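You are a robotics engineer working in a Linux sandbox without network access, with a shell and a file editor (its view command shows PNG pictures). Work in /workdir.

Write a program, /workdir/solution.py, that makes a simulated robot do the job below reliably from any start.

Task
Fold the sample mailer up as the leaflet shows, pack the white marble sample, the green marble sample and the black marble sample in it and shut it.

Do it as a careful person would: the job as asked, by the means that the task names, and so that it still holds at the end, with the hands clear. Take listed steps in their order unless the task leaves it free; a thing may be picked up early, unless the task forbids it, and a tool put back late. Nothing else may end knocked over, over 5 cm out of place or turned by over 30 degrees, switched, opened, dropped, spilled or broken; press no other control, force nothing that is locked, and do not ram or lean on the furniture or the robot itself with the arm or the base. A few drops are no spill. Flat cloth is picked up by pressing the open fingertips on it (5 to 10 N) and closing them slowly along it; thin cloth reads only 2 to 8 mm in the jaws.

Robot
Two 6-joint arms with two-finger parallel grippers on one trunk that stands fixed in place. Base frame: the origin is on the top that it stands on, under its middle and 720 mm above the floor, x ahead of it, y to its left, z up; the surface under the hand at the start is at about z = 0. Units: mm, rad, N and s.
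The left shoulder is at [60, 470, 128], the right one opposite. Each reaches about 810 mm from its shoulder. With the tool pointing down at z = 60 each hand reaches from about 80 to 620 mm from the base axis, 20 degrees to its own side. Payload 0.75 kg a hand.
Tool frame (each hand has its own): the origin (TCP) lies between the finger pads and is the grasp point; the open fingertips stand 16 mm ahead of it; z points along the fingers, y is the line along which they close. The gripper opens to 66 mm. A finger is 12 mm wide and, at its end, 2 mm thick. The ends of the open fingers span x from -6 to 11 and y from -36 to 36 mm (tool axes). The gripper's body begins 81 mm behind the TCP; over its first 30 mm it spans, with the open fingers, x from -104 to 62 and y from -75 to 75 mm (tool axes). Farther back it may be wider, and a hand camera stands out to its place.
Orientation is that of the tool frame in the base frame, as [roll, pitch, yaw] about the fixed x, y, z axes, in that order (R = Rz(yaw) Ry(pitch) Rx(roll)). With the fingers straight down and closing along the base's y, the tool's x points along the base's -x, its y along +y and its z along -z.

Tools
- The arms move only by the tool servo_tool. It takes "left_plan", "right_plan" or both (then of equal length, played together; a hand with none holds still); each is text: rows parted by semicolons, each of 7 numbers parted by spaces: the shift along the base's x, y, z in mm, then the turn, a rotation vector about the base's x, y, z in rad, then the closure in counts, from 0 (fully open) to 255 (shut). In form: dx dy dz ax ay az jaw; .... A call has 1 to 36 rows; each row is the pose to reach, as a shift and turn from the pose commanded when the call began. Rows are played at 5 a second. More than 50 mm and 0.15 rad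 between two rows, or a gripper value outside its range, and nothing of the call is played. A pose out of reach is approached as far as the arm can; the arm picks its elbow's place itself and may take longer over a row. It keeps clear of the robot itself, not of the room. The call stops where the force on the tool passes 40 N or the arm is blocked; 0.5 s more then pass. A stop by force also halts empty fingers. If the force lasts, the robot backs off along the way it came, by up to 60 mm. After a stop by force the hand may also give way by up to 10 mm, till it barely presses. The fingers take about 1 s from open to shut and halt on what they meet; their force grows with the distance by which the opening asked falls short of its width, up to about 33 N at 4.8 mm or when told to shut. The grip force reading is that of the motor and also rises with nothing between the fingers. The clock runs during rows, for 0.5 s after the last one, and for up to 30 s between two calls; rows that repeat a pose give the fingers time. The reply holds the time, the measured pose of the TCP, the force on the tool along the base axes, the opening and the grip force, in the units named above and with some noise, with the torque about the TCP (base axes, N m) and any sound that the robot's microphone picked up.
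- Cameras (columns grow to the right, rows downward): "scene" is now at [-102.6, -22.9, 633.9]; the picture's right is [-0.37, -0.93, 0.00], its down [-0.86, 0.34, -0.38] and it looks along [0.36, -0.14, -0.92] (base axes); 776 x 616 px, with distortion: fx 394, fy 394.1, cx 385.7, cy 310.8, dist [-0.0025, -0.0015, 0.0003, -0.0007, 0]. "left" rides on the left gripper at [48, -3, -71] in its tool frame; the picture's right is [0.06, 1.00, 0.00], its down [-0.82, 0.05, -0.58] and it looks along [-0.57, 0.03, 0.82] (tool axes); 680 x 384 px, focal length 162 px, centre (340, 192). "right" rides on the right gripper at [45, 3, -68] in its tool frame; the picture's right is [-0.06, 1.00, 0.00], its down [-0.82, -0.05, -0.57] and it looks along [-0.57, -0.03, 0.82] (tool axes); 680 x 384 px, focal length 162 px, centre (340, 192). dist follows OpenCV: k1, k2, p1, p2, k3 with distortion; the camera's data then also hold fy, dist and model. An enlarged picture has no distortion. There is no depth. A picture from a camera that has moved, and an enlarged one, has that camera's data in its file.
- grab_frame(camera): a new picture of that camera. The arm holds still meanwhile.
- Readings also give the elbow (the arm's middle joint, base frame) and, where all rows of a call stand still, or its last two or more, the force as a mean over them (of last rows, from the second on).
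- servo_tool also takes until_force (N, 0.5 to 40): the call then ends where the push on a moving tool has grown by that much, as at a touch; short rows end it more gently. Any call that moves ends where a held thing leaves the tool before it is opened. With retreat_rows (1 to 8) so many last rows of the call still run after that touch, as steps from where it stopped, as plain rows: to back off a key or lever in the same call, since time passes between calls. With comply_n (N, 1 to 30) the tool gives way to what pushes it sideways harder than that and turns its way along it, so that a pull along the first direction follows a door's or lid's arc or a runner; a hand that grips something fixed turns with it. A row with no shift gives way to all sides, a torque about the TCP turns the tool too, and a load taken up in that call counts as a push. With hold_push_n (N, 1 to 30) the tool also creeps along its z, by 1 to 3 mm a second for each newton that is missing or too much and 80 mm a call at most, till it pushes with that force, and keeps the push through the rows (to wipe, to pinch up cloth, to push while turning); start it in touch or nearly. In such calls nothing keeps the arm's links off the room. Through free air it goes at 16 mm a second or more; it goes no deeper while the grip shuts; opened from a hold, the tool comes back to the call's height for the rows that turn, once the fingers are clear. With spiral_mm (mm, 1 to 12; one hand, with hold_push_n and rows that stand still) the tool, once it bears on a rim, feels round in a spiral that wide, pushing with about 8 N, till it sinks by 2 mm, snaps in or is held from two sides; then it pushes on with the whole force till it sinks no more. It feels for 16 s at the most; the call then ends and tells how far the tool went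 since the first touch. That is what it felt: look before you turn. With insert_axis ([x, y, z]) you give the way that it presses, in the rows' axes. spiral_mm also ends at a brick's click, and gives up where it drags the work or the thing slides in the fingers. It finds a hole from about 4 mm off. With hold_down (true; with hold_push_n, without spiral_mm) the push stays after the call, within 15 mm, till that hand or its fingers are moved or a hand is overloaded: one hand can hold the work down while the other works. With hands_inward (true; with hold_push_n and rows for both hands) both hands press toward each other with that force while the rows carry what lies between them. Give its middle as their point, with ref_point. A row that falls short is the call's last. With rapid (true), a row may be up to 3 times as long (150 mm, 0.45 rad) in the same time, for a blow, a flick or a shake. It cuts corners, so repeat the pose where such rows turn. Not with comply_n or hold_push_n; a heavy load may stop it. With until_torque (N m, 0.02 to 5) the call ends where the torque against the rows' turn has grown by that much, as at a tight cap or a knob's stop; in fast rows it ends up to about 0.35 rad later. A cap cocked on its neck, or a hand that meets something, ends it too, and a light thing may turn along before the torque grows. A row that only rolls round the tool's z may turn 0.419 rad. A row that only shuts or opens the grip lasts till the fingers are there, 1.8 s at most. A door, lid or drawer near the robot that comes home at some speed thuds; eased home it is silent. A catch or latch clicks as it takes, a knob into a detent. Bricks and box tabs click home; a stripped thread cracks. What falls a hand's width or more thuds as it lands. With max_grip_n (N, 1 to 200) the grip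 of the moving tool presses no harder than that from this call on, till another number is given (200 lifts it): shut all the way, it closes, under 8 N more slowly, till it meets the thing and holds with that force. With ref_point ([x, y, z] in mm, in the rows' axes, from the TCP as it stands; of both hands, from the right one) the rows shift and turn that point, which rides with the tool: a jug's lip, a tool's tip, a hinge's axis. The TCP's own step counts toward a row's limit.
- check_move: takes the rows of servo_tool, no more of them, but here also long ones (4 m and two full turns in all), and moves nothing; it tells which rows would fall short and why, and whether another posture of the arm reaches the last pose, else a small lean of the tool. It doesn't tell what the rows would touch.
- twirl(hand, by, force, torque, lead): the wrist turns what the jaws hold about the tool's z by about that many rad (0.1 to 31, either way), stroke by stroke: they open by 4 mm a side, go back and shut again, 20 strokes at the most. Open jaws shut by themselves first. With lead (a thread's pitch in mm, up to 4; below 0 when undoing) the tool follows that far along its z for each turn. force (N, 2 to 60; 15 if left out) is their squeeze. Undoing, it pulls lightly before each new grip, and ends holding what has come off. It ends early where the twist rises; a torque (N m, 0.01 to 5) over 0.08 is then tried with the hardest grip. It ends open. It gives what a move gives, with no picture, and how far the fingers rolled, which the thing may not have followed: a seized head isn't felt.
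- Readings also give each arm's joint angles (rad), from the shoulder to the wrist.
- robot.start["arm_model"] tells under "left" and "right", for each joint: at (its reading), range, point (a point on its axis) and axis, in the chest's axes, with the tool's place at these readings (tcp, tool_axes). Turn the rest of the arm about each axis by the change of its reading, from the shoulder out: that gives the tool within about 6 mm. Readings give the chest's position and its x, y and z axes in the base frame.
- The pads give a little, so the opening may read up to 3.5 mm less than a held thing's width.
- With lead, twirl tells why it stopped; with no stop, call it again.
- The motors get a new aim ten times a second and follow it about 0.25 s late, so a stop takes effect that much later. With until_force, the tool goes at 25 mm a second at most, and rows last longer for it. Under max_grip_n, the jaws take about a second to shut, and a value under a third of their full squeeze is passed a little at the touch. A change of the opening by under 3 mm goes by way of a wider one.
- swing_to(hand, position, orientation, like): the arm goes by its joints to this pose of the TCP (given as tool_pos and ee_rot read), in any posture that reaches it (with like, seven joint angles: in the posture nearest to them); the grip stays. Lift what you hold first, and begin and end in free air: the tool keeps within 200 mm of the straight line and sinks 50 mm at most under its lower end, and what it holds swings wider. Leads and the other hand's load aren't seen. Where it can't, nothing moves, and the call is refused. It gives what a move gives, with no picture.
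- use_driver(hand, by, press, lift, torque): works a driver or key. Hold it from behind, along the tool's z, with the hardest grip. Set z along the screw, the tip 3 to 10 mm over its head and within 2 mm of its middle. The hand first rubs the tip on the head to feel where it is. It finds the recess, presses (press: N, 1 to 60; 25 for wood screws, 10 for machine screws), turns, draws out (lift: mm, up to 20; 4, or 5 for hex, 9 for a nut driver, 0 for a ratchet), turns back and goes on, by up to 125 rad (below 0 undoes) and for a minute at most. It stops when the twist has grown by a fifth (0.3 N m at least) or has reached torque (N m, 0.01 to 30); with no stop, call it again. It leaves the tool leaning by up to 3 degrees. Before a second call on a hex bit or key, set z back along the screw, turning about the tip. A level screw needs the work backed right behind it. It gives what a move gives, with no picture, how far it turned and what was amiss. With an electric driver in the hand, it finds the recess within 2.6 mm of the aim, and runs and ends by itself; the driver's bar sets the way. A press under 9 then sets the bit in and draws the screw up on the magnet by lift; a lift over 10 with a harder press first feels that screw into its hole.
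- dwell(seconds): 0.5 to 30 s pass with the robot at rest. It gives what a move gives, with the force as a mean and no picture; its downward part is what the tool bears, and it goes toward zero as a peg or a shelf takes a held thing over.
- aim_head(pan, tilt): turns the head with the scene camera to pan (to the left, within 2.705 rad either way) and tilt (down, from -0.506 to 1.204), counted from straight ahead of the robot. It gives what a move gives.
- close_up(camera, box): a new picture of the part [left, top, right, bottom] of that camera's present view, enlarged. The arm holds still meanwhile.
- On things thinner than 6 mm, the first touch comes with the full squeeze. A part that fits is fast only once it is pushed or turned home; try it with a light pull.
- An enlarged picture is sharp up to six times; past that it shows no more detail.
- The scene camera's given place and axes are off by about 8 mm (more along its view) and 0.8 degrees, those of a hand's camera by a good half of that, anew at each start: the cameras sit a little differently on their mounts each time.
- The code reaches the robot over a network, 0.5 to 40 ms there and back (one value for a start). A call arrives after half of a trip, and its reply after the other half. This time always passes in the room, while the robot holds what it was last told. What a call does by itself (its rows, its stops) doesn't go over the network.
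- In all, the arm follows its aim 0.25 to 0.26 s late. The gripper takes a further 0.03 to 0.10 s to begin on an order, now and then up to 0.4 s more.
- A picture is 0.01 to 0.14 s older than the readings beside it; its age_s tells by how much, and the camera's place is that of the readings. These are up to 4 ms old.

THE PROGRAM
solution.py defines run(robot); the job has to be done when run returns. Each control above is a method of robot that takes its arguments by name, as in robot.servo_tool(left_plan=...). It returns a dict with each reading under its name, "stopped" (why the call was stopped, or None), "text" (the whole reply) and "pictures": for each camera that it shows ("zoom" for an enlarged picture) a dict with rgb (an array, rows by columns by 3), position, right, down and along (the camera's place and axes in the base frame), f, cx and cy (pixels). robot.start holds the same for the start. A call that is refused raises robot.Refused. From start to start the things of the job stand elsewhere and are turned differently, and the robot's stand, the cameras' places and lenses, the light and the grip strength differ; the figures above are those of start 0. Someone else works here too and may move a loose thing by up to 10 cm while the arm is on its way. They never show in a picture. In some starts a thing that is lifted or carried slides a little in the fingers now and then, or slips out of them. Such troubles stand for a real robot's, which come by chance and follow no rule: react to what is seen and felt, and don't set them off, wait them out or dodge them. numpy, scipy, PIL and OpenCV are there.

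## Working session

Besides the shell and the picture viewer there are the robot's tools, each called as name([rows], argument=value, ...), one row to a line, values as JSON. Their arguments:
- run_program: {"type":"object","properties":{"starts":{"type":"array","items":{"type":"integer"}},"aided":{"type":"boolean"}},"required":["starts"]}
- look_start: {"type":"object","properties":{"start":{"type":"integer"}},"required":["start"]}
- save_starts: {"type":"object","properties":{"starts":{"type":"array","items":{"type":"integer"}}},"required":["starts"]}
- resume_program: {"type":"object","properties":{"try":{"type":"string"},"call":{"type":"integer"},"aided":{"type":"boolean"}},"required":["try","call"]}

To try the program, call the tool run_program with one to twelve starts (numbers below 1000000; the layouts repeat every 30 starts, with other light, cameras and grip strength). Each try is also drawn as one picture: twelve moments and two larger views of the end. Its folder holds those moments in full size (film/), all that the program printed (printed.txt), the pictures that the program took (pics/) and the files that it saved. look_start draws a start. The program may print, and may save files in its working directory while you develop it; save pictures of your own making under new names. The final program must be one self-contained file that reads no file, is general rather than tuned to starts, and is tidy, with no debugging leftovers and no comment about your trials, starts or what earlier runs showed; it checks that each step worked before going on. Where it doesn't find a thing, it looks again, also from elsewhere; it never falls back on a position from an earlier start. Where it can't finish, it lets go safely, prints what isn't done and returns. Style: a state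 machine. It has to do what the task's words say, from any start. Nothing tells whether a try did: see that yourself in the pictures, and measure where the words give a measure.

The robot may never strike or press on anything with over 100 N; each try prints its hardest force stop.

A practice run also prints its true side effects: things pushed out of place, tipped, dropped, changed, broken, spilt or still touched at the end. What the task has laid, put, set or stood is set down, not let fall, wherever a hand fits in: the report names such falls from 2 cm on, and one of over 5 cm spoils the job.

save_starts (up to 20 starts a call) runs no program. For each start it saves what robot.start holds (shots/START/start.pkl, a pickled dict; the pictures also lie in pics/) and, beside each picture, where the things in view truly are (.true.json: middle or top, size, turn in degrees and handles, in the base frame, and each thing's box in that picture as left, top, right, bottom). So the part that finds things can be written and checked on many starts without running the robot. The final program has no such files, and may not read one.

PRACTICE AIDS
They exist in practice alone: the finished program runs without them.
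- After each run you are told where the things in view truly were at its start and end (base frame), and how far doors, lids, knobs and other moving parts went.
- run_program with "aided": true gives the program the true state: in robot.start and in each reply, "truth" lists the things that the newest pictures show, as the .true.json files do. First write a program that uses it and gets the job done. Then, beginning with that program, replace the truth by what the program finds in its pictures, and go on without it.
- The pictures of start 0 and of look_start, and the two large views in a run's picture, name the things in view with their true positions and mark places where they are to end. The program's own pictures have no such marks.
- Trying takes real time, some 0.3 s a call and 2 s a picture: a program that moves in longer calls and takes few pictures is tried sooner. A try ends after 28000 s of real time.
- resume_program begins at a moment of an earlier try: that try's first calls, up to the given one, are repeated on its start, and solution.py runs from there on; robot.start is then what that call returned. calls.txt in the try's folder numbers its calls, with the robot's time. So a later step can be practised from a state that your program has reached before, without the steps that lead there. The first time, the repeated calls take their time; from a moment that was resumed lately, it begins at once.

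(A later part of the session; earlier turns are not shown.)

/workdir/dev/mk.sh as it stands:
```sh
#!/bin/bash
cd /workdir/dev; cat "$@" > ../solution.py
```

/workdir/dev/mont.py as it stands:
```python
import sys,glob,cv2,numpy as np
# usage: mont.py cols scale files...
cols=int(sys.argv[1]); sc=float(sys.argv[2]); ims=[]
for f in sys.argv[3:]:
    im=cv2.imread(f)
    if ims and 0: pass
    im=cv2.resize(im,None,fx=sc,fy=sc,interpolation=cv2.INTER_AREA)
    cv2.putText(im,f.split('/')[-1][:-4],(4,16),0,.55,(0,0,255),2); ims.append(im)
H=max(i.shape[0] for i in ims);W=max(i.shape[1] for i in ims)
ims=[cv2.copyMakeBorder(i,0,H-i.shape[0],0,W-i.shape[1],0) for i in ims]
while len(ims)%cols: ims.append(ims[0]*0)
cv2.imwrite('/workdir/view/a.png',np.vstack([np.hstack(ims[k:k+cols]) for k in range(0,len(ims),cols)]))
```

```bash
cd /workdir/dev; cat > lib1.py <<'E'
import numpy as np, cv2, json, pickle
from scipy.spatial.transform import Rotation as Rot
np.set_printoptions(precision=1,suppress=True,linewidth=200)
DOWN=np.diag([-1.,1,-1]); H=('left','right'); SG={'left':1,'right':-1}
def rv(v): return Rot.from_rotvec(v).as_matrix()
def lg(R): return Rot.from_matrix(R).as_rotvec()
def Rz(d): return rv([0,0,np.radians(d)])
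def Rx(d): return rv([np.radians(d),0,0])
def Ry(d): return rv([0,np.radians(d),0])
def A(*a): return np.array(a,float)
def cs(d): return np.cos(np.radians(d)),np.sin(np.radians(d))
def J(gap): return float(np.clip(255*(1-gap/66.),0,255))
class Kin:
    def __init__(s,model,chest):
        ix=[0,1,3,4,5,6]
        s.at=np.array(model['at'])[ix]; s.pt=np.array(model['point'])[ix]+chest; s.ax=np.array(model['axis'])[ix]
        s.ax/=np.linalg.norm(s.ax,axis=1)[:,None]
        s.rng=np.array(model['range'])[ix]; s.tcp=np.array(model['tcp'])+chest
        s.R=Rot.from_matrix(np.array(model['tool_axes']).T).as_matrix()
    def fk(s,q):
        R=np.eye(3); t=np.zeros(3); P=[];W=[]
        for i in range(6):
            P.append(R@s.pt[i]+t); W.append(R@s.ax[i])
            r=cv2.Rodrigues(s.ax[i]*(q[i]-s.at[i]))[0]; t=R@(s.pt[i]-r@s.pt[i])+t; R=R@r
        p=R@s.tcp+t; P=np.array(P);W=np.array(W)
        return p,R@s.R,np.vstack([np.cross(W,p-P).T,W.T])
    def ik(s,p,R,q):
        q=np.array(q,float)
        for i in range(40):
            p0,R0,J=s.fk(q); e=np.r_[p-p0,cv2.Rodrigues(R@R0.T)[0].ravel()*200]; J[3:]*=200
            d=np.linalg.solve(J.T@J+np.eye(6)*10.,J.T@e); m=np.abs(d).max()
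            q+=d*min(1,0.3/max(m,1e-9))
            if m<2e-5: break
        return q
    def lag(s,q,d):
        p,R,J=s.fk(q); r=-(J[2]+np.cross(J[3:].T,-130*R[:,2])[:,2])
        up=A(-4,.024*r[1]-5.2,2,.1*r[3]-4,.1*r[4]-2.6,-5); dn=A(4,.086*r[1]-6.9,.029*r[2]+8.8,.1*r[3]+4,.1*r[4]+3,5)
        return ((up+dn)/2+d*(up-dn)/2)*1e-3
def joints(r,h): return np.array(r[h+'_joint angles'])[[0,1,3,4,5,6]]
class Bot:
    """Poses are of the fingertips (16 mm ahead of the TCP)."""
    def __init__(s,robot):
        s.r=robot; s.last=robot.start; s.n=0
        s.K={h:Kin(robot.start['arm_model'][h],A(0,0,128)) for h in H}
        s.cp={};s.cR={};s.p={};s.R={};s.dir={};s.jaw={};s.off={h:np.zeros(3) for h in H};s.trim={}
        for h in H: s.sync(h); s.jaw[h]=J(s.last[h+'_finger_gap'])
    def sync(s,h):
        s.cp[h]=s.pos(h);s.cR[h]=s.rot(h);s.p[h]=s.tip(h);s.R[h]=s.rot(h);s.dir[h]=np.zeros(6);s.trim[h]=np.zeros(6)
    def pos(s,h): return np.array(s.last[h+'_tool_pos'],float)
    def rot(s,h): return Rot.from_euler('xyz',s.last[h+'_ee_rot']).as_matrix()
    def tip(s,h): return s.pos(h)+16*s.rot(h)[:,2]+s.off[h]
    def force(s,h): return np.array(s.last[h+'_contact_force'],float)
    def call(s,name,**k):
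        r=getattr(s.r,name)(**k); s.n+=1
        if 'left_tool_pos' in r: s.last=r
        if name in('servo_tool','swing_to','dwell'):
            odd=[l for l in r['text'].split('\n') if not l.startswith(('time_s','left_','right_','left joints','right joints','chest','head'))]
            if odd: print(f'#{s.n} !!',' | '.join(odd)[:330])
        return r
    def swing(s,h,p,R):
        c=p-16*R[:,2]-s.off[h]
        s.call('swing_to',hand=h,position=list(c),orientation=list(Rot.from_matrix(R).as_euler('xyz')))
        s.sync(h); s.cp[h]=c;s.cR[h]=R;s.p[h]=p;s.R[h]=R
    def show(s,h,tag=''):
        print(f'#{s.n}',tag,h[0],'aim',s.loc(s.p[h]),'err',s.tip(h)-s.p[h],'rot',np.degrees(lg(s.rot(h)@s.R[h].T)),'F',s.force(h),'gap',s.last[h+'_finger_gap'])
    def loc(s,p): return s.B[1].T@(p-s.B[0]) if hasattr(s,'B') else p
    def go(s,step=30,astep=0.09,hold=0,opt={},box=False,free=False,**T):
        T={h:(v if isinstance(v,list) else [v]) for h,v in T.items()}
        if box: T={h:[(None if p is None else s.B[0]+s.B[1]@np.array(p,float),None if R is None else s.B[1]@R,j) for p,R,j in v] for h,v in T.items()}
        cur={h:(s.p[h],s.R[h],s.jaw[h]) for h in T}; rows={h:[] for h in T}
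        for i in range(len(next(iter(T.values())))):
            nx={h:tuple(c if t is None else t for c,t in zip(cur[h],T[h][i])) for h in T}
            n=max(1,max(int(np.ceil(max(np.linalg.norm(nx[h][0]-cur[h][0])/step,np.linalg.norm(lg(nx[h][1]@cur[h][1].T))/astep)-1e-6)) for h in T))
            for h in T:
                w=lg(nx[h][1]@cur[h][1].T)
                for k in range(1,n+1):
                    f=k/n; rows[h].append((cur[h][0]+f*(nx[h][0]-cur[h][0]),rv(f*w)@cur[h][1],cur[h][2]+f*(nx[h][2]-cur[h][2])))
            cur=nx
        cmd={}
        for h in T:
            rows[h]+=[rows[h][-1]]*hold; K=s.K[h]; cmd[h]=[]
            qa=q=K.ik(s.pos(h),s.rot(h),joints(s.last,h)); d=s.dir[h].copy()
            for p,R,j in rows[h]:
                c=p-16*R[:,2]-s.off[h]; q=K.ik(c,R,q); mv=np.abs(q-qa)>.0012
                d=np.where(mv,np.sign(q-qa),d); qa=np.where(mv,q,qa)
                p0,R0,_=K.fk(q); p1,R1,_=K.fk(q-K.lag(q,d)+s.trim[h])
                cmd[h].append((c+p1-p0,R1@R0.T@R,j))
            s.dir[h]=d; s.trim[h]=np.zeros(6)
        N=len(next(iter(rows.values()))); a=0
        while a<N:
            b=min(N,a+20 if any(np.linalg.norm(lg(x[1]@s.cR[h].T))>2.5 for h in T for x in cmd[h][a:a+36]) else a+36)
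            k={h+'_plan':';'.join(' '.join('%.4f'%x for x in(*(p-s.cp[h]),*lg(R@s.cR[h].T)))+' %d'%round(j) for p,R,j in cmd[h][a:b]) for h in T}
            r=s.call('servo_tool',**k,**opt)
            for h in T: s.cp[h],s.cR[h],s.jaw[h]=cmd[h][b-1]; s.p[h],s.R[h]=rows[h][b-1][:2]
            if r['stopped']:
                for h in T: s.sync(h)
                return r
            a=b
        return r
    def settle(s,h,tol=1.,n=3):
        for i in range(n):
            if np.linalg.norm(s.tip(h)-s.p[h])<tol: break
            K=s.K[h]; qa=K.ik(s.pos(h),s.rot(h),joints(s.last,h)); q=K.ik(s.p[h]-16*s.R[h][:,2]-s.off[h],s.R[h],qa); qc=K.ik(s.cp[h],s.cR[h],qa)
            e=q-qa; keep=(np.sign(e)==s.dir[h])|(np.abs(e)<=.0012)
            s.trim[h]=np.where(keep,qc+np.where(np.abs(e)>.0012,e,0)-(q-K.lag(q,s.dir[h])),0)
            s.go(**{h:(None,None,None)})
    def pic(s,cam='scene'):
        r=s.call('grab_frame',camera=cam); s.truth=r.get('truth')
        if cam=='scene': s.view=r['pictures'][cam]
        return r['pictures'][cam]
    def zoom(s,P,half=100,name=None):
        p=s.view; u,v=proj(p,P); hh=half*616/776
        u=min(max(u,half),775-half); v=min(max(v,hh),615-hh)
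        r=s.call('close_up',camera='scene',box=[int(u-half),int(v-hh),int(u+half),int(v+hh)]); s.truth=r.get('truth')
        if name: cv2.imwrite(name+'.png',r['pictures']['zoom']['rgb'][:,:,::-1])
        return r['pictures']['zoom']
    def ang(s,tag='',half=130,at=(30,0,30)):
        s.zoom(s.B[0]+s.B[1]@A(*at),half,'z%03d'%(s.n+1))
        d={''.join(w[0] for w in t['name'].split()[2:]):t['now'] for t in s.truth if 'now' in t and 'mailer' in t['name']}
        M=[t for t in s.truth if t['name']=='sample mailer']
        print(f'#{s.n}',tag,[(*m['centre'],m['yaw'],m['tilt']) for m in M],' '.join(f'{k}={v:.0f}' for k,v in sorted(d.items()) if abs(v)>0.5))
        return d
    def box(s):
        M=[t for t in s.truth if t['name']=='sample mailer'][0]
        s.B=A(*M['centre'][:2],0),Rz(M['yaw']+90)
def proj(p,P):
    d=np.array(P,float)-p['position']; z=d@p['along']
    return p['cx']+p['f']*(d@p['right'])/z, p['cy']+p['f']*(d@p['down'])/z
E
cat > e4.py <<'E'
def run(robot):
    b=Bot(robot)
    b.swing('left',A(180,120,150),DOWN); b.swing('right',A(180,-260,150),DOWN)
    b.call('aim_head',pan=-0.3,tilt=1.15); b.pic(); b.box()
    b.go(box=True,left=((0,230,30),Rx(-35)@DOWN,255),right=((0,-40,30),Rx(30)@DOWN,255))
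    b.show('left');b.show('right'); b.settle('left');b.settle('right'); b.show('left');b.show('right')
    for z in (12,8,5,2,-1,-4):
        b.go(box=True,step=3,right=((0,-40,z),None,None),left=((0,230,z),None,None));b.show('left');b.show('right')
    z0=b.loc(b.tip('left'))[2]
    b.go(box=True,step=3,left=((0,230,z0-.5),None,None)); b.show('left'); b.ang('start',70,(0,180,0))
    for v,z in[(215,0),(209,0),(207,2),(206,8),(203,16),(190,30),(160,45)]:
        b.go(box=True,step=2,left=((0,v,z0+z-.5),None,None)); b.show('left'); b.ang('',70,(0,180,0))
    b.go(box=True,left=((0,230,60),None,None)); b.ang('free',70,(0,180,0))
E
./mk.sh lib1.py e4.py
```

```text
(no output)
```

run_program(starts=[28], aided=true)

```text
start 28: the program ran to its end; ended at 33 s after 33 calls; force stops 0; side effects: mailer is still touched; picture: runs/008_start28/film.png
truly, at the start (base frame, mm): sample mailer middle [183.0, -208.0, 2.0], turned -88.0 degrees; marble sample middle [243.0, 157.0, 8.0], turned -119.0 degrees; sample mailer inside top [187.0, -208.0, 3.0], turned -88.0 degrees; marble sample middle [297.0, -30.0, 8.0], turned 33.0 degrees; marble sample middle [409.0, 49.0, 8.0], turned -36.0 degrees; sample mailer left back ear middle [263.0, -95.0, 2.0], turned to 0.0 degrees (shut 90.0, open 0.0); sample mailer left inner wall middle [176.0, -26.0, 2.0], turned to 0.0 degrees (shut 90.0, open 0.0); sample mailer left lid wing middle [350.0, -103.0, 2.0], turned to 0.0 degrees (shut 90.0, open 0.0); sample mailer left wall top middle [177.0, -58.0, 2.0], turned to 0.0 degrees (shut 90.0, open 0.0); sample mailer left outer wall middle [179.0, -90.0, 2.0], turned to -0.0 degrees (shut 90.0, open 0.0); sample mailer lid middle [352.0, -201.0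, 2.0], turned to -0.0 degrees (shut 90.0, open 0.0); sample mailer right lid wing middle [357.0, -299.0, 2.0], turned to 0.0 degrees (shut 90.0, open 0.0); sample mailer back wall middle [269.0, -205.0, 2.0], turned to -0.0 degrees (shut 90.0, open 0.0); sample mailer tuck flap middle [433.0, -198.0, 2.0], turned to -0.0 degrees (shut 90.0, open 0.0); sample mailer right back ear middle [271.0, -314.0, 2.0], turned to 0.0 degrees (shut 90.0, open 0.0); leaflet middle [577.0, -143.0, 133.0], turned -90.0 degrees
truly, at the end (base frame, mm): sample mailer middle [185.0, -204.0, 2.0], turned -88.0 degrees; marble sample middle [243.0, 157.0, 8.0], turned -119.0 degrees; sample mailer inside top [189.0, -203.0, 3.0], turned -88.0 degrees; marble sample middle [297.0, -30.0, 8.0], turned 33.0 degrees; marble sample middle [409.0, 49.0, 8.0], turned -36.0 degrees; sample mailer right outer wall middle [189.0, -321.0, 2.0], turned to 0.0 degrees (shut 90.0, open 0.0); sample mailer left inner wall middle [178.0, -22.0, 2.0], turned to -0.0 degrees (shut 90.0, open 0.0); sample mailer front wall middle [100.0, -207.0, 2.0], turned to 0.1 degrees (shut 90.0, open 0.0); sample mailer back wall middle [270.0, -200.0, 2.0], turned to 0.0 degrees (shut 90.0, open 0.0); sample mailer right wall top middle [190.0, -353.0, 2.0], turned to -0.0 degrees (shut 90.0, open 0.0); sample mailer right front ear middle [105.0, -316.0, 2.0], turned to 0.0 degrees (shut 90.0, open 0.0); sample mailer right back ear middle [273.0, -310.0, 2.0], turned to 0.0 degrees (shut 90.0, open 0.0); sample mailer left wall top middle [179.0, -54.0, 2.0], turned to -0.0 degrees (shut 90.0, open 0.0); sample mailer right inner wall middle [191.0, -385.0, 2.0], turned to -0.0 degrees (shut 90.0, open 0.0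); sample mailer left outer wall middle [180.0, -86.0, 2.0], turned to 0.1 degrees (shut 90.0, open 0.0); sample mailer left front ear middle [97.0, -97.0, 2.0], turned to -0.0 degrees (shut 90.0, open 0.0)
truly, parts that move: sample mailer left back ear turns from 90 (shut) to 0 (open) degrees: 0 at the start, 0 to 0 on the way, 0 at the end; sample mailer left inner wall turns from 90 (shut) to 0 (open) degrees: 0 at the start, 0 to 0 on the way, -0 at the end; sample mailer left lid wing turns from 90 (shut) to 0 (open) degrees: 0 at the start, 0 to 0 on the way, 0 at the end; sample mailer left wall top turns from 90 (shut) to 0 (open) degrees: 0 at the start, 0 to 0 on the way, -0 at the end; sample mailer left outer wall turns from 90 (shut) to 0 (open) degrees: -0 at the start, -0 to 0.2 on the way, 0.1 at the end; sample mailer lid turns from 90 (shut) to 0 (open) degrees: -0 at the start, -0 to -0 on the way, -0 at the end; sample mailer right lid wing turns from 90 (shut) to 0 (open) degrees: 0 at the start, 0 to 0 on the way, 0 at the end; sample mailer back wall turns from 90 (shut) to 0 (open) degrees: -0 at the start, -0 to -0 on the way, 0 at the end
] rot [-0.2 -0.2 -0.1] F [-0.6  1.5  2.4] gap 0.0
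#9  l aim [ -0. 230.  30.] err [-0.8  0.1 -0.7] rot [ 0.1 -0.2 -0. ] F [ 0.2 -0.5  0.8] gap 0.0
#9  r aim [ -0. -40.  30.] err [ 0.5 -0.  -0.4] rot [-0.  -0.   0.1] F [ 1.2  0.8 -0.3] gap 0.0
#10  l aim [ -0. 230.  12.] err [ 0.1 -0.9 -0.2] rot [ 0.  -0.1  0.1] F [-0.4 -0.4  1.2] gap 0.0
#10  r aim [ -0. -40.  12.] err [1.8 1.1 0.3] rot [ 0.1 -0.1 -0.1] F [1.  0.4 1. ] gap 0.0
#11  l aim [ -0. 230.   8.] err [ 0.1  0.1 -0.4] rot [-0.1 -0.   0.1] F [ 0.5 -0.8  2. ] gap 0.0
#11  r aim [ -0. -40.   8.] err [0.7 0.6 1.1] rot [ 0.1  0.  -0.1] F [0.9 0.2 1.2] gap 0.0
#12  l aim [ -0. 230.   5.] err [0.  0.1 2. ] rot [-0.3 -0.  -0. ] F [-0.1  4.3  7.5] gap 0.0
#12  r aim [ -0. -40.   5.] err [0.8 0.5 1.7] rot [ 0.1  0.  -0.1] F [0.5 0.1 0.9] gap 0.0
#13  l aim [ -0. 230.   2.] err [ 0.7 -1.7  4.6] rot [-0.8 -0.   0.1] F [-3.5  8.9 10.8] gap 0.0
#13  r aim [ -0. -40.   2.] err [1.7 1.6 2.2] rot [ 0.3 -0.1 -0.2] F [ 0.3 -2.   7.5] gap 0.0
#14  l aim [ -0. 230.  -1.] err [ 0.6 -1.8  7.5] rot [-0.9 -0.2  0.1] F [-1.5 10.3 14.4] gap 0.0
#14  r aim [ -0. -40.  -1.] err [2.2 3.2 4.9] rot [ 0.9 -0.3 -0.2] F [-1.8 -6.1 15.8] gap 0.0
#15  l aim [ -0. 230.  -4.] err [ 0.7 -1.7 10.5] rot [-1.2 -0.2 -0.1] F [-2.  16.8 21.4] gap 0.0
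#15  r aim [ -0. -40.  -4.] err [2.6 4.9 7.5] rot [ 1.3 -0.5 -0.3] F [-3.1 -8.2 21.8] gap 0.0
#16  l aim [ -0. 230.   6.] err [ 0.9 -1.1  1.6] rot [-0.3 -0.4 -0. ] F [ 1.3 -0.4 -1.2] gap 0.0
#17 start [(185.0, -204.0, 2.0, -88.0, 0)] 
#18  l aim [  0. 215.   6.] err [0.9 1.6 0.9] rot [-0.1  0.2  0.1] F [-0.4  8.1  6.5] gap 0.0
#19  [(185.0, -204.0, 2.0, -88.0, 0)] 
#20  l aim [ -0. 209.   6.] err [1.7 1.4 1.3] rot [-0.1  0.2  0.1] F [-1.8 10.9  8.4] gap 0.0
#21  [(185.0, -204.0, 2.0, -88.0, 0)] 
#22  l aim [  0. 207.   8.] err [ 1.7  1.6 -0.7] rot [0.  0.2 0.2] F [-0.7  7.4  4.2] gap 0.0
#23  [(185.0, -204.0, 2.0, -88.0, 0)] 
#24  l aim [  0. 206.  14.] err [ 0.4 -0.3  0.3] rot [-0.1 -0.1  0. ] F [-0.6  0.7 -1.6] gap 0.0
#25  [(185.0, -204.0, 2.0, -88.0, 0)] 
#26  l aim [  0. 203.  22.] err [0.3 0.1 1. ] rot [ 0.  -0.1 -0. ] F [ 0.4  0.6 -2. ] gap 0.0
#27  [(185.0, -204.0, 2.0, -88.0, 0)] 
#28  l aim [  0. 190.  36.] err [ 0.7  1.6 -1.7] rot [ 0.2  0.  -0. ] F [-0.7  3.3 -0.2] gap 0.0
#29  [(185.0, -204.0, 2.0, -88.0, 0)] 
#30  l aim [ -0. 160.  51.] err [ 0.3 -0.2 -0.9] rot [ 0.2 -0.1 -0. ] F [-1.   1.8  1.2] gap 0.0
#31  [(185.0, -204.0, 2.0, -88.0, 0)] 
#33 free [(185.0, -204.0, 2.0, -88.0, 0)]
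```

```bash
cd /workdir; head -5 runs/008_start28/printed.txt; python3 dev/mont.py 3 0.6 runs/008_start28/z0{17,19,21,23,25,27}.png
```

```text
#5  l aim [ -0. 230.  30.] err [-0.4  0.6  2. ] rot [ 0.2 -0.2 -0.2] F [0.6 0.4 1.1] gap 0.0
#5  r aim [ -0. -40.  30.] err [ 2.1 -0.1  0.6] rot [-0.2 -0.2 -0.1] F [-0.6  1.5  2.4] gap 0.0
#9  l aim [ -0. 230.  30.] err [-0.8  0.1 -0.7] rot [ 0.1 -0.2 -0. ] F [ 0.2 -0.5  0.8] gap 0.0
#9  r aim [ -0. -40.  30.] err [ 0.5 -0.  -0.4] rot [-0.  -0.   0.1] F [ 1.2  0.8 -0.3] gap 0.0
#10  l aim [ -0. 230.  12.] err [ 0.1 -0.9 -0.2] rot [ 0.  -0.1  0.1] F [-0.4 -0.4  1.2] gap 0.0
```

View /workdir/view/a.png

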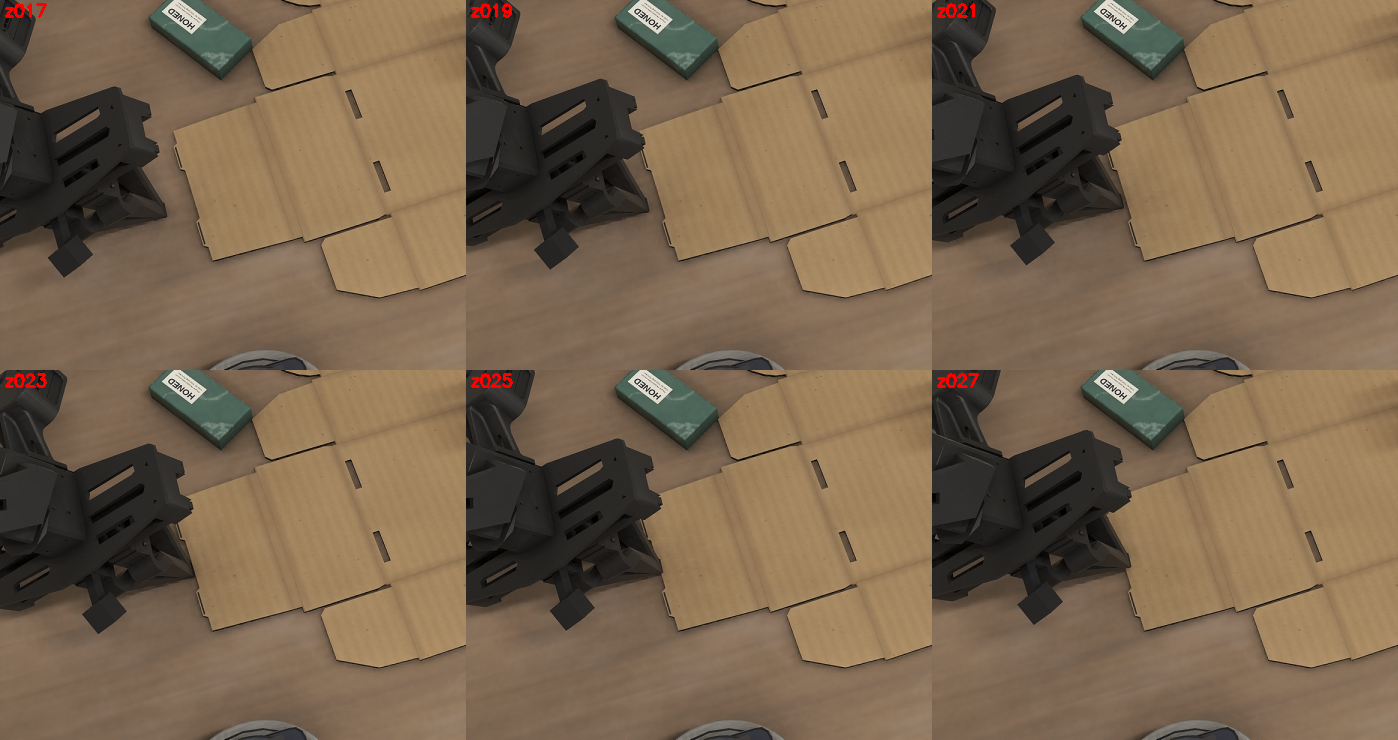

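```bash
cd /workdir/dev; cat > e4.py <<'E'
def run(robot):
    b=Bot(robot)
    b.swing('left',A(180,120,150),DOWN); b.swing('right',A(180,-260,150),DOWN)
    b.call('aim_head',pan=-0.3,tilt=1.15); b.pic(); b.box()
    b.go(box=True,left=((0,230,30),Rx(-35)@DOWN,255),right=((0,-40,30),Rx(30)@DOWN,255))
    b.go(box=True,step=3,right=((0,-40,-1),None,None),left=((0,230,6),None,None));b.show('left');b.show('right')
    b.ang('start',45,(0,200,0)); b.box()
    z0=6
    for v,z in[(210,0),(206,0),(203,0),(200,0),(198,1),(197,3),(196,8),(193,16),(180,30),(150,45)]:
        b.go(box=True,step=2,left=((0,v,z0+z),None,None)); b.show('left'); b.ang('',45,(0,200,0))
    b.go(box=True,left=((0,230,60),None,None)); b.ang('free',70,(0,180,0))
E
./mk.sh lib1.py e4.py
```

```text
(no output)
```

run_program(starts=[28], aided=true)

```text
start 28: the program ran to its end; ended at 28 s after 29 calls; force stops 0; side effects: mailer is still touched; picture: runs/009_start28/film.png
truly, at the start (base frame, mm): sample mailer middle [183.0, -208.0, 2.0], turned -88.0 degrees; marble sample middle [243.0, 157.0, 8.0], turned -119.0 degrees; sample mailer inside top [187.0, -208.0, 3.0], turned -88.0 degrees; marble sample middle [297.0, -30.0, 8.0], turned 33.0 degrees; marble sample middle [409.0, 49.0, 8.0], turned -36.0 degrees; sample mailer left back ear middle [263.0, -95.0, 2.0], turned to 0.0 degrees (shut 90.0, open 0.0); sample mailer left inner wall middle [176.0, -26.0, 2.0], turned to 0.0 degrees (shut 90.0, open 0.0); sample mailer left lid wing middle [350.0, -103.0, 2.0], turned to 0.0 degrees (shut 90.0, open 0.0); sample mailer left wall top middle [177.0, -58.0, 2.0], turned to 0.0 degrees (shut 90.0, open 0.0); sample mailer left outer wall middle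 [179.0, -90.0, 2.0], turned to -0.0 degrees (shut 90.0, open 0.0); sample mailer lid middle [352.0, -201.0, 2.0], turned to -0.0 degrees (shut 90.0, open 0.0); sample mailer right lid wing middle [357.0, -299.0, 2.0], turned to 0.0 degrees (shut 90.0, open 0.0); sample mailer back wall middle [269.0, -205.0, 2.0], turned to -0.0 degrees (shut 90.0, open 0.0); sample mailer tuck flap middle [433.0, -198.0, 2.0], turned to -0.0 degrees (shut 90.0, open 0.0); sample mailer right back ear middle [271.0, -314.0, 2.0], turned to 0.0 degrees (shut 90.0, open 0.0); leaflet middle [577.0, -143.0, 133.0], turned -90.0 degrees
truly, at the end (base frame, mm): sample mailer middle [185.0, -205.0, 2.0], turned -88.0 degrees; marble sample middle [243.0, 157.0, 8.0], turned -119.0 degrees; sample mailer inside top [189.0, -205.0, 3.0], turned -88.0 degrees; marble sample middle [297.0, -30.0, 8.0], turned 33.0 degrees; marble sample middle [409.0, 49.0, 8.0], turned -36.0 degrees; sample mailer right outer wall middle [189.0, -322.0, 2.0], turned to 0.0 degrees (shut 90.0, open 0.0); sample mailer left inner wall middle [178.0, -23.0, 3.0], turned to 1.0 degrees (shut 90.0, open 0.0); sample mailer front wall middle [99.0, -208.0, 2.0], turned to 0.1 degrees (shut 90.0, open 0.0); sample mailer back wall middle [270.0, -202.0, 2.0], turned to 0.0 degrees (shut 90.0, open 0.0); sample mailer right wall top middle [190.0, -355.0, 2.0], turned to -0.0 degrees (shut 90.0, open 0.0); sample mailer right front ear middle [104.0, -318.0, 2.0], turned to 0.0 degrees (shut 90.0, open 0.0); sample mailer right back ear middle [273.0, -312.0, 2.0], turned to 0.0 degrees (shut 90.0, open 0.0); sample mailer left wall top middle [179.0, -55.0, 2.0], turned to 1.0 degrees (shut 90.0, open 0.0);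 sample mailer right inner wall middle [191.0, -386.0, 2.0], turned to -0.0 degrees (shut 90.0, open 0.0); sample mailer left outer wall middle [180.0, -87.0, 2.0], turned to 0.0 degrees (shut 90.0, open 0.0); sample mailer left back ear middle [265.0, -92.0, 2.0], turned to 0.0 degrees (shut 90.0, open 0.0)
truly, parts that move: sample mailer left back ear turns from 90 (shut) to 0 (open) degrees: 0 at the start, 0 to 0 on the way, 0 at the end; sample mailer left inner wall turns from 90 (shut) to 0 (open) degrees: 0 at the start, 0 to 1 on the way, 1 at the end; sample mailer left lid wing turns from 90 (shut) to 0 (open) degrees: 0 at the start, 0 to 0 on the way, 0 at the end; sample mailer left wall top turns from 90 (shut) to 0 (open) degrees: 0 at the start, 0 to 1 on the way, 1 at the end; sample mailer left outer wall turns from 90 (shut) to 0 (open) degrees: -0 at the start, -0 to 1 on the way, 0 at the end; sample mailer lid turns from 90 (shut) to 0 (open) degrees: -0 at the start, -0 to -0 on the way, -0 at the end; sample mailer right lid wing turns from 90 (shut) to 0 (open) degrees: 0 at the start, 0 to 0 on the way, 0 at the end; sample mailer back wall turns from 90 (shut) to 0 (open) degrees: -0 at the start, -0 to -0 on the way, 0 at the end
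#6  l aim [ -0. 230.   6.] err [ 0.6 -0.9  0.7] rot [-0.1  0.1 -0. ] F [-1.4  2.8  5.5] gap 0.1
#6  r aim [ -0. -40.  -1.] err [1.4 4.  4.7] rot [ 0.8 -0.3  0.2] F [-2.2 -6.7 18. ] gap 0.0
#7 start [(184.0, -205.0, 2.0, -88.0, 0)] 
#8  l aim [ -0. 210.   6.] err [1.5 0.5 1.2] rot [0.1 0.1 0.2] F [-1.8 10.8  9.5] gap 0.1
#9  [(184.0, -205.0, 2.0, -88.0, 0)] 
#10  l aim [  0. 206.   6.] err [ 1.8 -0.3  1.2] rot [0.  0.  0.1] F [-1.4  6.4  3.2] gap 0.1
#11  [(184.0, -205.0, 2.0, -88.0, 0)] 
#12  l aim [  0. 203.   6.] err [1.9 1.1 1.1] rot [0.2 0.1 0.2] F [-1.6  9.4  5.6] gap 0.1
#13  [(184.0, -205.0, 2.0, -88.0, 0)] 
#14  l aim [ -0. 200.   6.] err [2.  3.7 1. ] rot [0.4 0.3 0.3] F [-2.  17.6 12.3] gap 0.1
#15  [(184.0, -205.0, 2.0, -88.0, 0)] 
#16  l aim [  0. 198.   7.] err [3.3 5.6 0.2] rot [0.7 0.3 0.3] F [-2.1 17.5 11.4] gap 0.1
#17  [(184.0, -205.0, 2.0, -88.0, 0)] 
#18  l aim [ -0. 197.   9.] err [ 3.8  6.6 -1.8] rot [0.9 0.3 0.3] F [-1.5 17.4  9.5] gap 0.1
#19  [(184.0, -205.0, 2.0, -88.0, 0)] 
#20  l aim [ -0. 196.  14.] err [ 4.   7.6 -5.8] rot [1.5 0.3 0.3] F [ 1.4  7.7 -2. ] gap 0.1
#21  [(184.0, -205.0, 2.0, -88.0, 0)] 
#22  l aim [ -0. 193.  22.] err [ 2.8 10.3 -9.9] rot [1.8 0.5 0. ] F [-1.2 11.  -2.6] gap 0.1
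#23  [(184.0, -205.0, 2.0, -88.0, 0)] liw=1 low=1 lwt=1
#24  l aim [ -0. 180.  36.] err [ 0.9  0.6 -1.1] rot [-0.2 -0.   0.1] F [-0.8  1.3  0.5] gap 0.1
#25  [(184.0, -205.0, 2.0, -88.0, 0)] liw=1 lwt=1
#26  l aim [ -0. 150.  51.] err [ 1.  -0.  -0.4] rot [-0.2 -0.1  0.1] F [0.  3.3 1.2] gap 0.1
#27  [(185.0, -205.0, 2.0, -88.0, 0)] liw=1 lwt=1
#29 free [(185.0, -205.0, 2.0, -88.0, 0)] liw=1 lwt=1
```

```bash
cd /workdir/dev; cat > e4.py <<'E'
def run(robot):
    b=Bot(robot)
    b.swing('left',A(180,120,150),DOWN); b.swing('right',A(180,-260,150),DOWN)
    b.call('aim_head',pan=-0.3,tilt=1.15); b.pic(); b.box()
    R=Rx(-35)@DOWN; o=33*R[:,1]
    b.go(box=True,left=(A(0,230,30)-o,R,0),right=((0,-40,30),Rx(30)@DOWN,255))
    b.go(box=True,step=3,right=((0,-40,0),None,None),left=(A(0,225,3)-o,None,None));b.show('left');b.show('right')
    b.ang('start',45,(0,200,0)); b.box()
    z0=(b.loc(b.tip('left'))+o)[2]-.5; print(z0)
    for v,z in[(210,0),(206,0),(203,0),(201,1),(201,4),(201,8),(200,12),(199,18),(220,18),(220,1),(195,1),(185,20),(160,45)]:
        b.go(box=True,step=2,left=(A(0,v,z0+z)-o,None,None)); b.show('left',(v,z)); b.ang('',45,(0,200,0))
    b.go(box=True,left=(A(0,230,40)-o,None,None)); b.ang('free',70,(0,180,0))
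E
./mk.sh lib1.py e4.py
```

```text
(no output)
```

run_program(starts=[28], aided=true)

```text
start 28: the program ran to its end; ended at 36 s after 35 calls; force stops 0; side effects: mailer is still touched; picture: runs/010_start28/film.png
truly, at the start (base frame, mm): sample mailer middle [183.0, -208.0, 2.0], turned -88.0 degrees; marble sample middle [243.0, 157.0, 8.0], turned -119.0 degrees; sample mailer inside top [187.0, -208.0, 3.0], turned -88.0 degrees; marble sample middle [297.0, -30.0, 8.0], turned 33.0 degrees; marble sample middle [409.0, 49.0, 8.0], turned -36.0 degrees; sample mailer left back ear middle [263.0, -95.0, 2.0], turned to 0.0 degrees (shut 90.0, open 0.0); sample mailer left inner wall middle [176.0, -26.0, 2.0], turned to 0.0 degrees (shut 90.0, open 0.0); sample mailer left lid wing middle [350.0, -103.0, 2.0], turned to 0.0 degrees (shut 90.0, open 0.0); sample mailer left wall top middle [177.0, -58.0, 2.0], turned to 0.0 degrees (shut 90.0, open 0.0); sample mailer left outer wall middle [179.0, -90.0, 2.0], turned to -0.0 degrees (shut 90.0, open 0.0); sample mailer lid middle [352.0, -201.0, 2.0], turned to -0.0 degrees (shut 90.0, open 0.0); sample mailer right lid wing middle [357.0, -299.0, 2.0], turned to 0.0 degrees (shut 90.0, open 0.0); sample mailer back wall middle [269.0, -205.0, 2.0], turned to -0.0 degrees (shut 90.0, open 0.0); sample mailer tuck flap middle [433.0, -198.0, 2.0], turned to -0.0 degrees (shut 90.0, open 0.0); sample mailer right back ear middle [271.0, -314.0, 2.0], turned to 0.0 degrees (shut 90.0, open 0.0); leaflet middle [577.0, -143.0, 133.0], turned -90.0 degrees
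truly, at the end (base frame, mm): sample mailer middle [187.0, -213.0, 2.0], turned -90.0 degrees; marble sample middle [243.0, 157.0, 8.0], turned -119.0 degrees; sample mailer inside top [191.0, -213.0, 3.0], turned -90.0 degrees; marble sample middle [297.0, -30.0, 8.0], turned 33.0 degrees; marble sample middle [409.0, 49.0, 8.0], turned -36.0 degrees; sample mailer left inner wall middle [186.0, -35.0, 16.0], turned to 28.4 degrees (shut 90.0, open 0.0); sample mailer right outer wall middle [188.0, -330.0, 2.0], turned to 0.3 degrees (shut 90.0, open 0.0); sample mailer front wall middle [102.0, -214.0, 2.0], turned to 0.1 degrees (shut 90.0, open 0.0); sample mailer left wall top middle [186.0, -63.0, 2.0], turned to 0.7 degrees (shut 90.0, open 0.0); sample mailer back wall middle [273.0, -212.0, 2.0], turned to 0.0 degrees (shut 90.0, open 0.0); sample mailer right wall top middle [188.0, -363.0, 2.0], turned to -0.0 degrees (shut 90.0, open 0.0); sample mailer right front ear middle [104.0, -323.0, 2.0], turned to 0.0 degrees (shut 90.0, open 0.0); sample mailer right back ear middle [272.0, -322.0, 2.0], turned to 0.0 degrees (shut 90.0, open 0.0); sample mailer left outer wall middle [186.0, -95.0, 2.0], turned to 0.0 degrees (shut 90.0, open 0.0); sample mailer right inner wall middle [188.0, -395.0, 2.0], turned to -0.0 degrees (shut 90.0, open 0.0); sample mailer left front ear middle [102.0, -104.0, 2.0], turned to 0.0 degrees (shut 90.0, open 0.0)
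truly, parts that move: sample mailer left back ear turns from 90 (shut) to 0 (open) degrees: 0 at the start, 0 to 0.1 on the way, 0.1 at the end; sample mailer left inner wall turns from 90 (shut) to 0 (open) degrees: 0 at the start, 0 to 63.3 on the way, 28.4 at the end; sample mailer left lid wing turns from 90 (shut) to 0 (open) degrees: 0 at the start, 0 to 0 on the way, 0 at the end; sample mailer left wall top turns from 90 (shut) to 0 (open) degrees: 0 at the start, 0 to 4.5 on the way, 0.7 at the end; sample mailer left outer wall turns from 90 (shut) to 0 (open) degrees: -0 at the start, -0.1 to -0 on the way, 0 at the end; sample mailer lid turns from 90 (shut) to 0 (open) degrees: -0 at the start, -0 to -0 on the way, -0 at the end; sample mailer right lid wing turns from 90 (shut) to 0 (open) degrees: 0 at the start, 0 to 0 on the way, 0 at the end; sample mailer back wall turns from 90 (shut) to 0 (open) degrees: -0 at the start, -0 to -0 on the way, 0 at the end
#6  l aim [ -0.  198.   21.9] err [0.5 1.  4.3] rot [-0.1  0.4 -0.2] F [-0.2 12.5 15.3] gap 66.1
#6  r aim [ -0. -40.   0.] err [1.  2.6 3.7] rot [ 0.7 -0.1  0.2] F [-0.6 -2.6 12.6] gap 0.1
#7 start [(183.0, -206.0, 2.0, -88.0, 0)] 
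6.781738032113566
#8 (210, 0) l aim [  0.  183.   25.7] err [1.4 0.9 0.7] rot [ 0.1 -0.1 -0. ] F [-0.1  7.1  4.8] gap 66.1
#9  [(183.0, -206.0, 2.0, -88.0, 0)] 
#10 (206, 0) l aim [  0.  179.   25.7] err [1.2 0.7 0.9] rot [ 0.  -0.1 -0.1] F [-1.   6.7  4.4] gap 66.1
#11  [(184.0, -206.0, 2.0, -88.0, 0)] 
#12 (203, 0) l aim [ -0.  176.   25.7] err [1.2 0.3 0.7] rot [ 0.  -0.1 -0.1] F [-0.7  6.   3.9] gap 66.1
#13  [(184.0, -206.0, 2.0, -88.0, 0)] 
#14 (201, 1) l aim [  0.  174.   26.7] err [ 1.1  0.5 -0.1] rot [ 0.  -0.1 -0. ] F [-1.2  5.2  1.7] gap 66.1
#15  [(184.0, -206.0, 2.0, -88.0, 0)] 
#16 (201, 4) l aim [  0.  174.   29.7] err [ 0.7  0.8 -0.3] rot [ 0.2 -0.3  0.1] F [ 0.8  0.1 -2.6] gap 66.1
#17  [(184.0, -206.0, 2.0, -88.0, 0)] 
#18 (201, 8) l aim [  0.  174.   33.7] err [-0.3 -0.5  0.9] rot [-0.2 -0.2 -0.1] F [ 1.1 -0.7 -1.7] gap 66.1
#19  [(184.0, -206.0, 2.0, -88.0, 0)] 
#20 (200, 12) l aim [ -0.  173.   37.7] err [ 1.3 -0.1  0.4] rot [-0.1 -0.4  0.1] F [-0.4 -0.1 -2.5] gap 66.1
#21  [(184.0, -206.0, 2.0, -88.0, 0)] 
#22 (199, 18) l aim [ -0.  172.   43.7] err [ 2.2 -0.1  1.5] rot [-0.1 -0.3  0.3] F [ 0.1 -0.3 -2.8] gap 66.1
#23  [(184.0, -206.0, 2.0, -88.0, 0)] 
#24 (220, 18) l aim [ -0.  193.   43.7] err [ 0.2 -0.2  2. ] rot [-0.4  0.1  0.1] F [ 0.5 -3.1 -1.2] gap 66.1
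#25  [(184.0, -206.0, 2.0, -88.0, 0)] 
#26 (220, 1) l aim [ -0.  193.   26.7] err [-0.2 -0.7  0.1] rot [ 0.  -0.1  0.2] F [0.3 0.1 1.8] gap 66.1
#27  [(184.0, -206.0, 2.0, -88.0, 0)] 
#28 (195, 1) l aim [ -0.  168.   26.7] err [ 0.5  5.4 -0.3] rot [ 0.6  0.2 -0. ] F [-1.6 12.9  7.5] gap 66.1
#29  [(184.0, -207.0, 2.0, -88.0, 0)] 
#30 (185, 20) l aim [  0.  158.   45.7] err [  1.8  13.1 -12.1] rot [ 2.7  0.4 -0.1] F [-0.4 16.2  0.2] gap 66.1
#31  [(184.0, -208.0, 2.0, -88.0, 0)] liw=4 lwt=4
#32 (160, 45) l aim [  0.  133.   70.7] err [ 8.4 -0.2  9.7] rot [-0.7 -0.4  0.7] F [0.5 7.4 6.8] gap 66.1
#33  [(187.0, -214.0, 2.0, -90.0, 0)] liw=63 lwt=4
#35 free [(187.0, -213.0, 2.0, -90.0, 0)] liw=28 lwt=1
```

```bash
cd /workdir/dev; cat > e5.py <<'E'
def run(robot):
    print(list(robot.start.keys()))
    try: st=pickle.load(open('/workdir/shots/28/start.pkl','rb')); print('can read')
    except Exception as e: print(e)
    b=Bot(robot)
    b.pic(); b.box()
    b.off['left']=A(0,9,-4); b.sync('left')
    b.go(box=True,left=((0,240,40),None,255),right=((0,0,40),None,None))
    b.pic(); b.box()
    b.go(box=True,right=((0,0,10),None,None))
    b.go(box=True,step=3,right=((0,0,0),None,None))
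    def arc(a,r=42):
        c,s=cs(a); return A(0,153.3+r*c+4*s,3+r*s-4*c)
    last=25
    for a in (50,70,90,110,130,150,170):
        b.go(box=True,left=((0,225,max(8,arc(last)[2]-12)),None,None))
        b.go(box=True,step=6,left=[(arc(x,48),None,None) for x in np.arange(last-10,a+1,5)])
        b.ang(f'push {a}',70,(0,150,30))
        b.go(box=True,step=8,left=[(arc(x,48),None,None) for x in np.arange(a,a-56,-8) if x>10]+[((0,225,arc(max(a-56,10))[2]),None,None)])
        last=b.ang('free',70,(0,150,30))['liw']
    for i in range(3):
        b.call('dwell',seconds=20); b.ang('wait',70,(0,150,30))
E
./mk.sh lib1.py e5.py
```

```text
(no output)
```

resume_program(try="010_start28", call=34, aided=true)

```text
start 28: the program ran to its end; ended at 165 s after 46 calls; force stops 0; side effects: mailer is still touched; picture: runs/011_start28/film.png
truly, at the start (base frame, mm): sample mailer middle [183.0, -208.0, 2.0], turned -88.0 degrees; marble sample middle [243.0, 157.0, 8.0], turned -119.0 degrees; sample mailer inside top [187.0, -208.0, 3.0], turned -88.0 degrees; marble sample middle [297.0, -30.0, 8.0], turned 33.0 degrees; marble sample middle [409.0, 49.0, 8.0], turned -36.0 degrees; sample mailer left back ear middle [263.0, -95.0, 2.0], turned to 0.0 degrees (shut 90.0, open 0.0); sample mailer left inner wall middle [176.0, -26.0, 2.0], turned to 0.0 degrees (shut 90.0, open 0.0); sample mailer left lid wing middle [350.0, -103.0, 2.0], turned to 0.0 degrees (shut 90.0, open 0.0); sample mailer left wall top middle [177.0, -58.0, 2.0], turned to 0.0 degrees (shut 90.0, open 0.0); sample mailer left outer wall middle [179.0, -90.0, 2.0], turned to -0.0 degrees (shut 90.0, open 0.0); sample mailer lid middle [352.0, -201.0, 2.0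], turned to -0.0 degrees (shut 90.0, open 0.0); sample mailer right lid wing middle [357.0, -299.0, 2.0], turned to 0.0 degrees (shut 90.0, open 0.0); sample mailer back wall middle [269.0, -205.0, 2.0], turned to -0.0 degrees (shut 90.0, open 0.0); sample mailer tuck flap middle [433.0, -198.0, 2.0], turned to -0.0 degrees (shut 90.0, open 0.0); sample mailer right back ear middle [271.0, -314.0, 2.0], turned to 0.0 degrees (shut 90.0, open 0.0); leaflet middle [577.0, -143.0, 133.0], turned -90.0 degrees
truly, at the end (base frame, mm): sample mailer middle [189.0, -207.0, 2.0], turned -90.0 degrees; marble sample middle [243.0, 157.0, 8.0], turned -119.0 degrees; sample mailer inside top [193.0, -207.0, 3.0], turned -90.0 degrees; marble sample middle [297.0, -30.0, 8.0], turned 33.0 degrees; marble sample middle [409.0, 49.0, 8.0], turned -36.0 degrees; sample mailer left inner wall middle [189.0, -43.0, 28.0], turned to 65.8 degrees (shut 90.0, open 0.0); sample mailer front wall middle [104.0, -207.0, 2.0], turned to 0.1 degrees (shut 90.0, open 0.0); sample mailer back wall middle [274.0, -207.0, 2.0], turned to 0.0 degrees (shut 90.0, open 0.0); sample mailer left wall top middle [189.0, -57.0, 2.0], turned to 0.6 degrees (shut 90.0, open 0.0); sample mailer right outer wall middle [189.0, -325.0, 2.0], turned to 0.1 degrees (shut 90.0, open 0.0); sample mailer left outer wall middle [189.0, -90.0, 2.0], turned to 0.4 degrees (shut 90.0, open 0.0); sample mailer right front ear middle [105.0, -317.0, 2.0], turned to 0.0 degrees (shut 90.0, open 0.0); sample mailer right back ear middle [273.0, -317.0, 2.0], turned to 0.0 degrees (shut 90.0, open 0.0); sample mailer right wall top middle [189.0, -357.0, 2.0], turned to -0.0 degrees (shut 90.0, open 0.0); sample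 mailer left front ear middle [105.0, -97.0, 2.0], turned to 0.0 degrees (shut 90.0, open 0.0); sample mailer left back ear middle [273.0, -97.0, 2.0], turned to 0.1 degrees (shut 90.0, open 0.0)
truly, parts that move: sample mailer left back ear turns from 90 (shut) to 0 (open) degrees: 0 at the start, 0 to 0.1 on the way, 0.1 at the end; sample mailer left inner wall turns from 90 (shut) to 0 (open) degrees: 0 at the start, 0 to 131.3 on the way, 65.8 at the end; sample mailer left lid wing turns from 90 (shut) to 0 (open) degrees: 0 at the start, 0 to 0 on the way, 0 at the end; sample mailer left wall top turns from 90 (shut) to 0 (open) degrees: 0 at the start, 0 to 12.1 on the way, 0.6 at the end; sample mailer left outer wall turns from 90 (shut) to 0 (open) degrees: -0 at the start, -0.1 to 12.3 on the way, 0.4 at the end; sample mailer lid turns from 90 (shut) to 0 (open) degrees: -0 at the start, -0 to -0 on the way, -0 at the end; sample mailer right lid wing turns from 90 (shut) to 0 (open) degrees: 0 at the start, 0 to 0 on the way, 0 at the end; sample mailer back wall turns from 90 (shut) to 0 (open) degrees: -0 at the start, -0 to -0 on the way, 0 at the end
['stopped', 'text', 'time_s', 'left_tool_pos', 'left_ee_rot', 'left_contact_force', 'left_ft_torque', 'left_finger_gap', 'left_gripper_force', 'left_joint angles', 'left_elbow', 'right_tool_pos', 'right_ee_rot', 'right_contact_force', 'right_ft_torque', 'right_finger_gap', 'right_gripper_force', 'right_joint angles', 'right_elbow', "left joints allow a turn about the tool's z of", 'chest position', 'chest axes', 'head pan, tilt', 'truth', 'pictures', 'arm_model']
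can read
#8 push 50 [(188.0, -208.0, 2.0, -90.0, 0)] liw=52 low=3 lwt=8
#10 free [(188.0, -208.0, 2.0, -90.0, 0)] liw=29 low=1 lwt=1
#13 push 70 [(188.0, -208.0, 2.0, -90.0, 0)] liw=58 low=7 lwt=10
#15 free [(188.0, -208.0, 2.0, -90.0, 0)] liw=29 low=1 lwt=1
#18 push 90 [(188.0, -208.0, 2.0, -90.0, 0)] liw=71 low=10 lwt=12
#20 free [(188.0, -208.0, 2.0, -90.0, 0)] liw=34 low=1 lwt=1
#23 push 110 [(188.0, -208.0, 2.0, -90.0, 0)] liw=90 low=12 lwt=12
#25 free [(188.0, -208.0, 2.0, -90.0, 0)] liw=44 lwt=1
#28 push 130 [(188.0, -208.0, 2.0, -90.0, 0)] liw=114 low=10 lwt=10
#30 free [(188.0, -208.0, 2.0, -90.0, 0)] liw=57 lwt=1
#33 push 150 [(188.0, -208.0, 2.0, -90.0, 0)] liw=131 low=7 lwt=9
#35 free [(188.0, -208.0, 2.0, -90.0, 0)] liw=67
#38 push 170 [(188.0, -207.0, 2.0, -90.0, 0)] liw=67 low=1 lwt=1
#40 free [(189.0, -207.0, 2.0, -90.0, 0)] liw=66 lwt=1
#42 wait [(189.0, -207.0, 2.0, -90.0, 0)] liw=66 lwt=1
#44 wait [(189.0, -207.0, 2.0, -90.0, 0)] liw=66 lwt=1
#46 wait [(189.0, -207.0, 2.0, -90.0, 0)] liw=66 lwt=1
```

```bash
cd /workdir/dev; cat > e5.py <<'E'
def run(robot):
    b=Bot(robot)
    b.pic(); b.box()
    b.off['left']=A(0,9,-4); b.sync('left')
    def arc(a,r=42):
        c,s=cs(a); return A(0,153.3+r*c+4*s,3+r*s-4*c)
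    last=66
    def push(a,r=40):
        b.go(box=True,left=((0,215,25),None,None))
        b.go(box=True,step=8,left=[(arc(x,r),None,None) for x in np.arange(45,a+1,5)])
        b.ang(f'push {a}',70,(0,150,30))
    def free(a):
        b.go(box=True,step=12,left=[(arc(x,45),None,None) for x in np.arange(a,40,-10)])
        b.ang('free',70,(0,150,30))
    push(130); b.call('dwell',seconds=30);b.call('dwell',seconds=30); b.ang('held',70,(0,150,30)); free(130)
    push(130); free(130)
    push(155); free(155)
    push(170); b.show('left'); b.go(box=True,step=3,left=(arc(180,40),None,None)); b.show('left');b.ang('more',70,(0,150,30))
    b.go(box=True,step=3,left=(arc(188,40),None,None)); b.show('left');b.ang('more',70,(0,150,30)); free(180)
E
./mk.sh lib1.py e5.py
```

```text
(no output)
```

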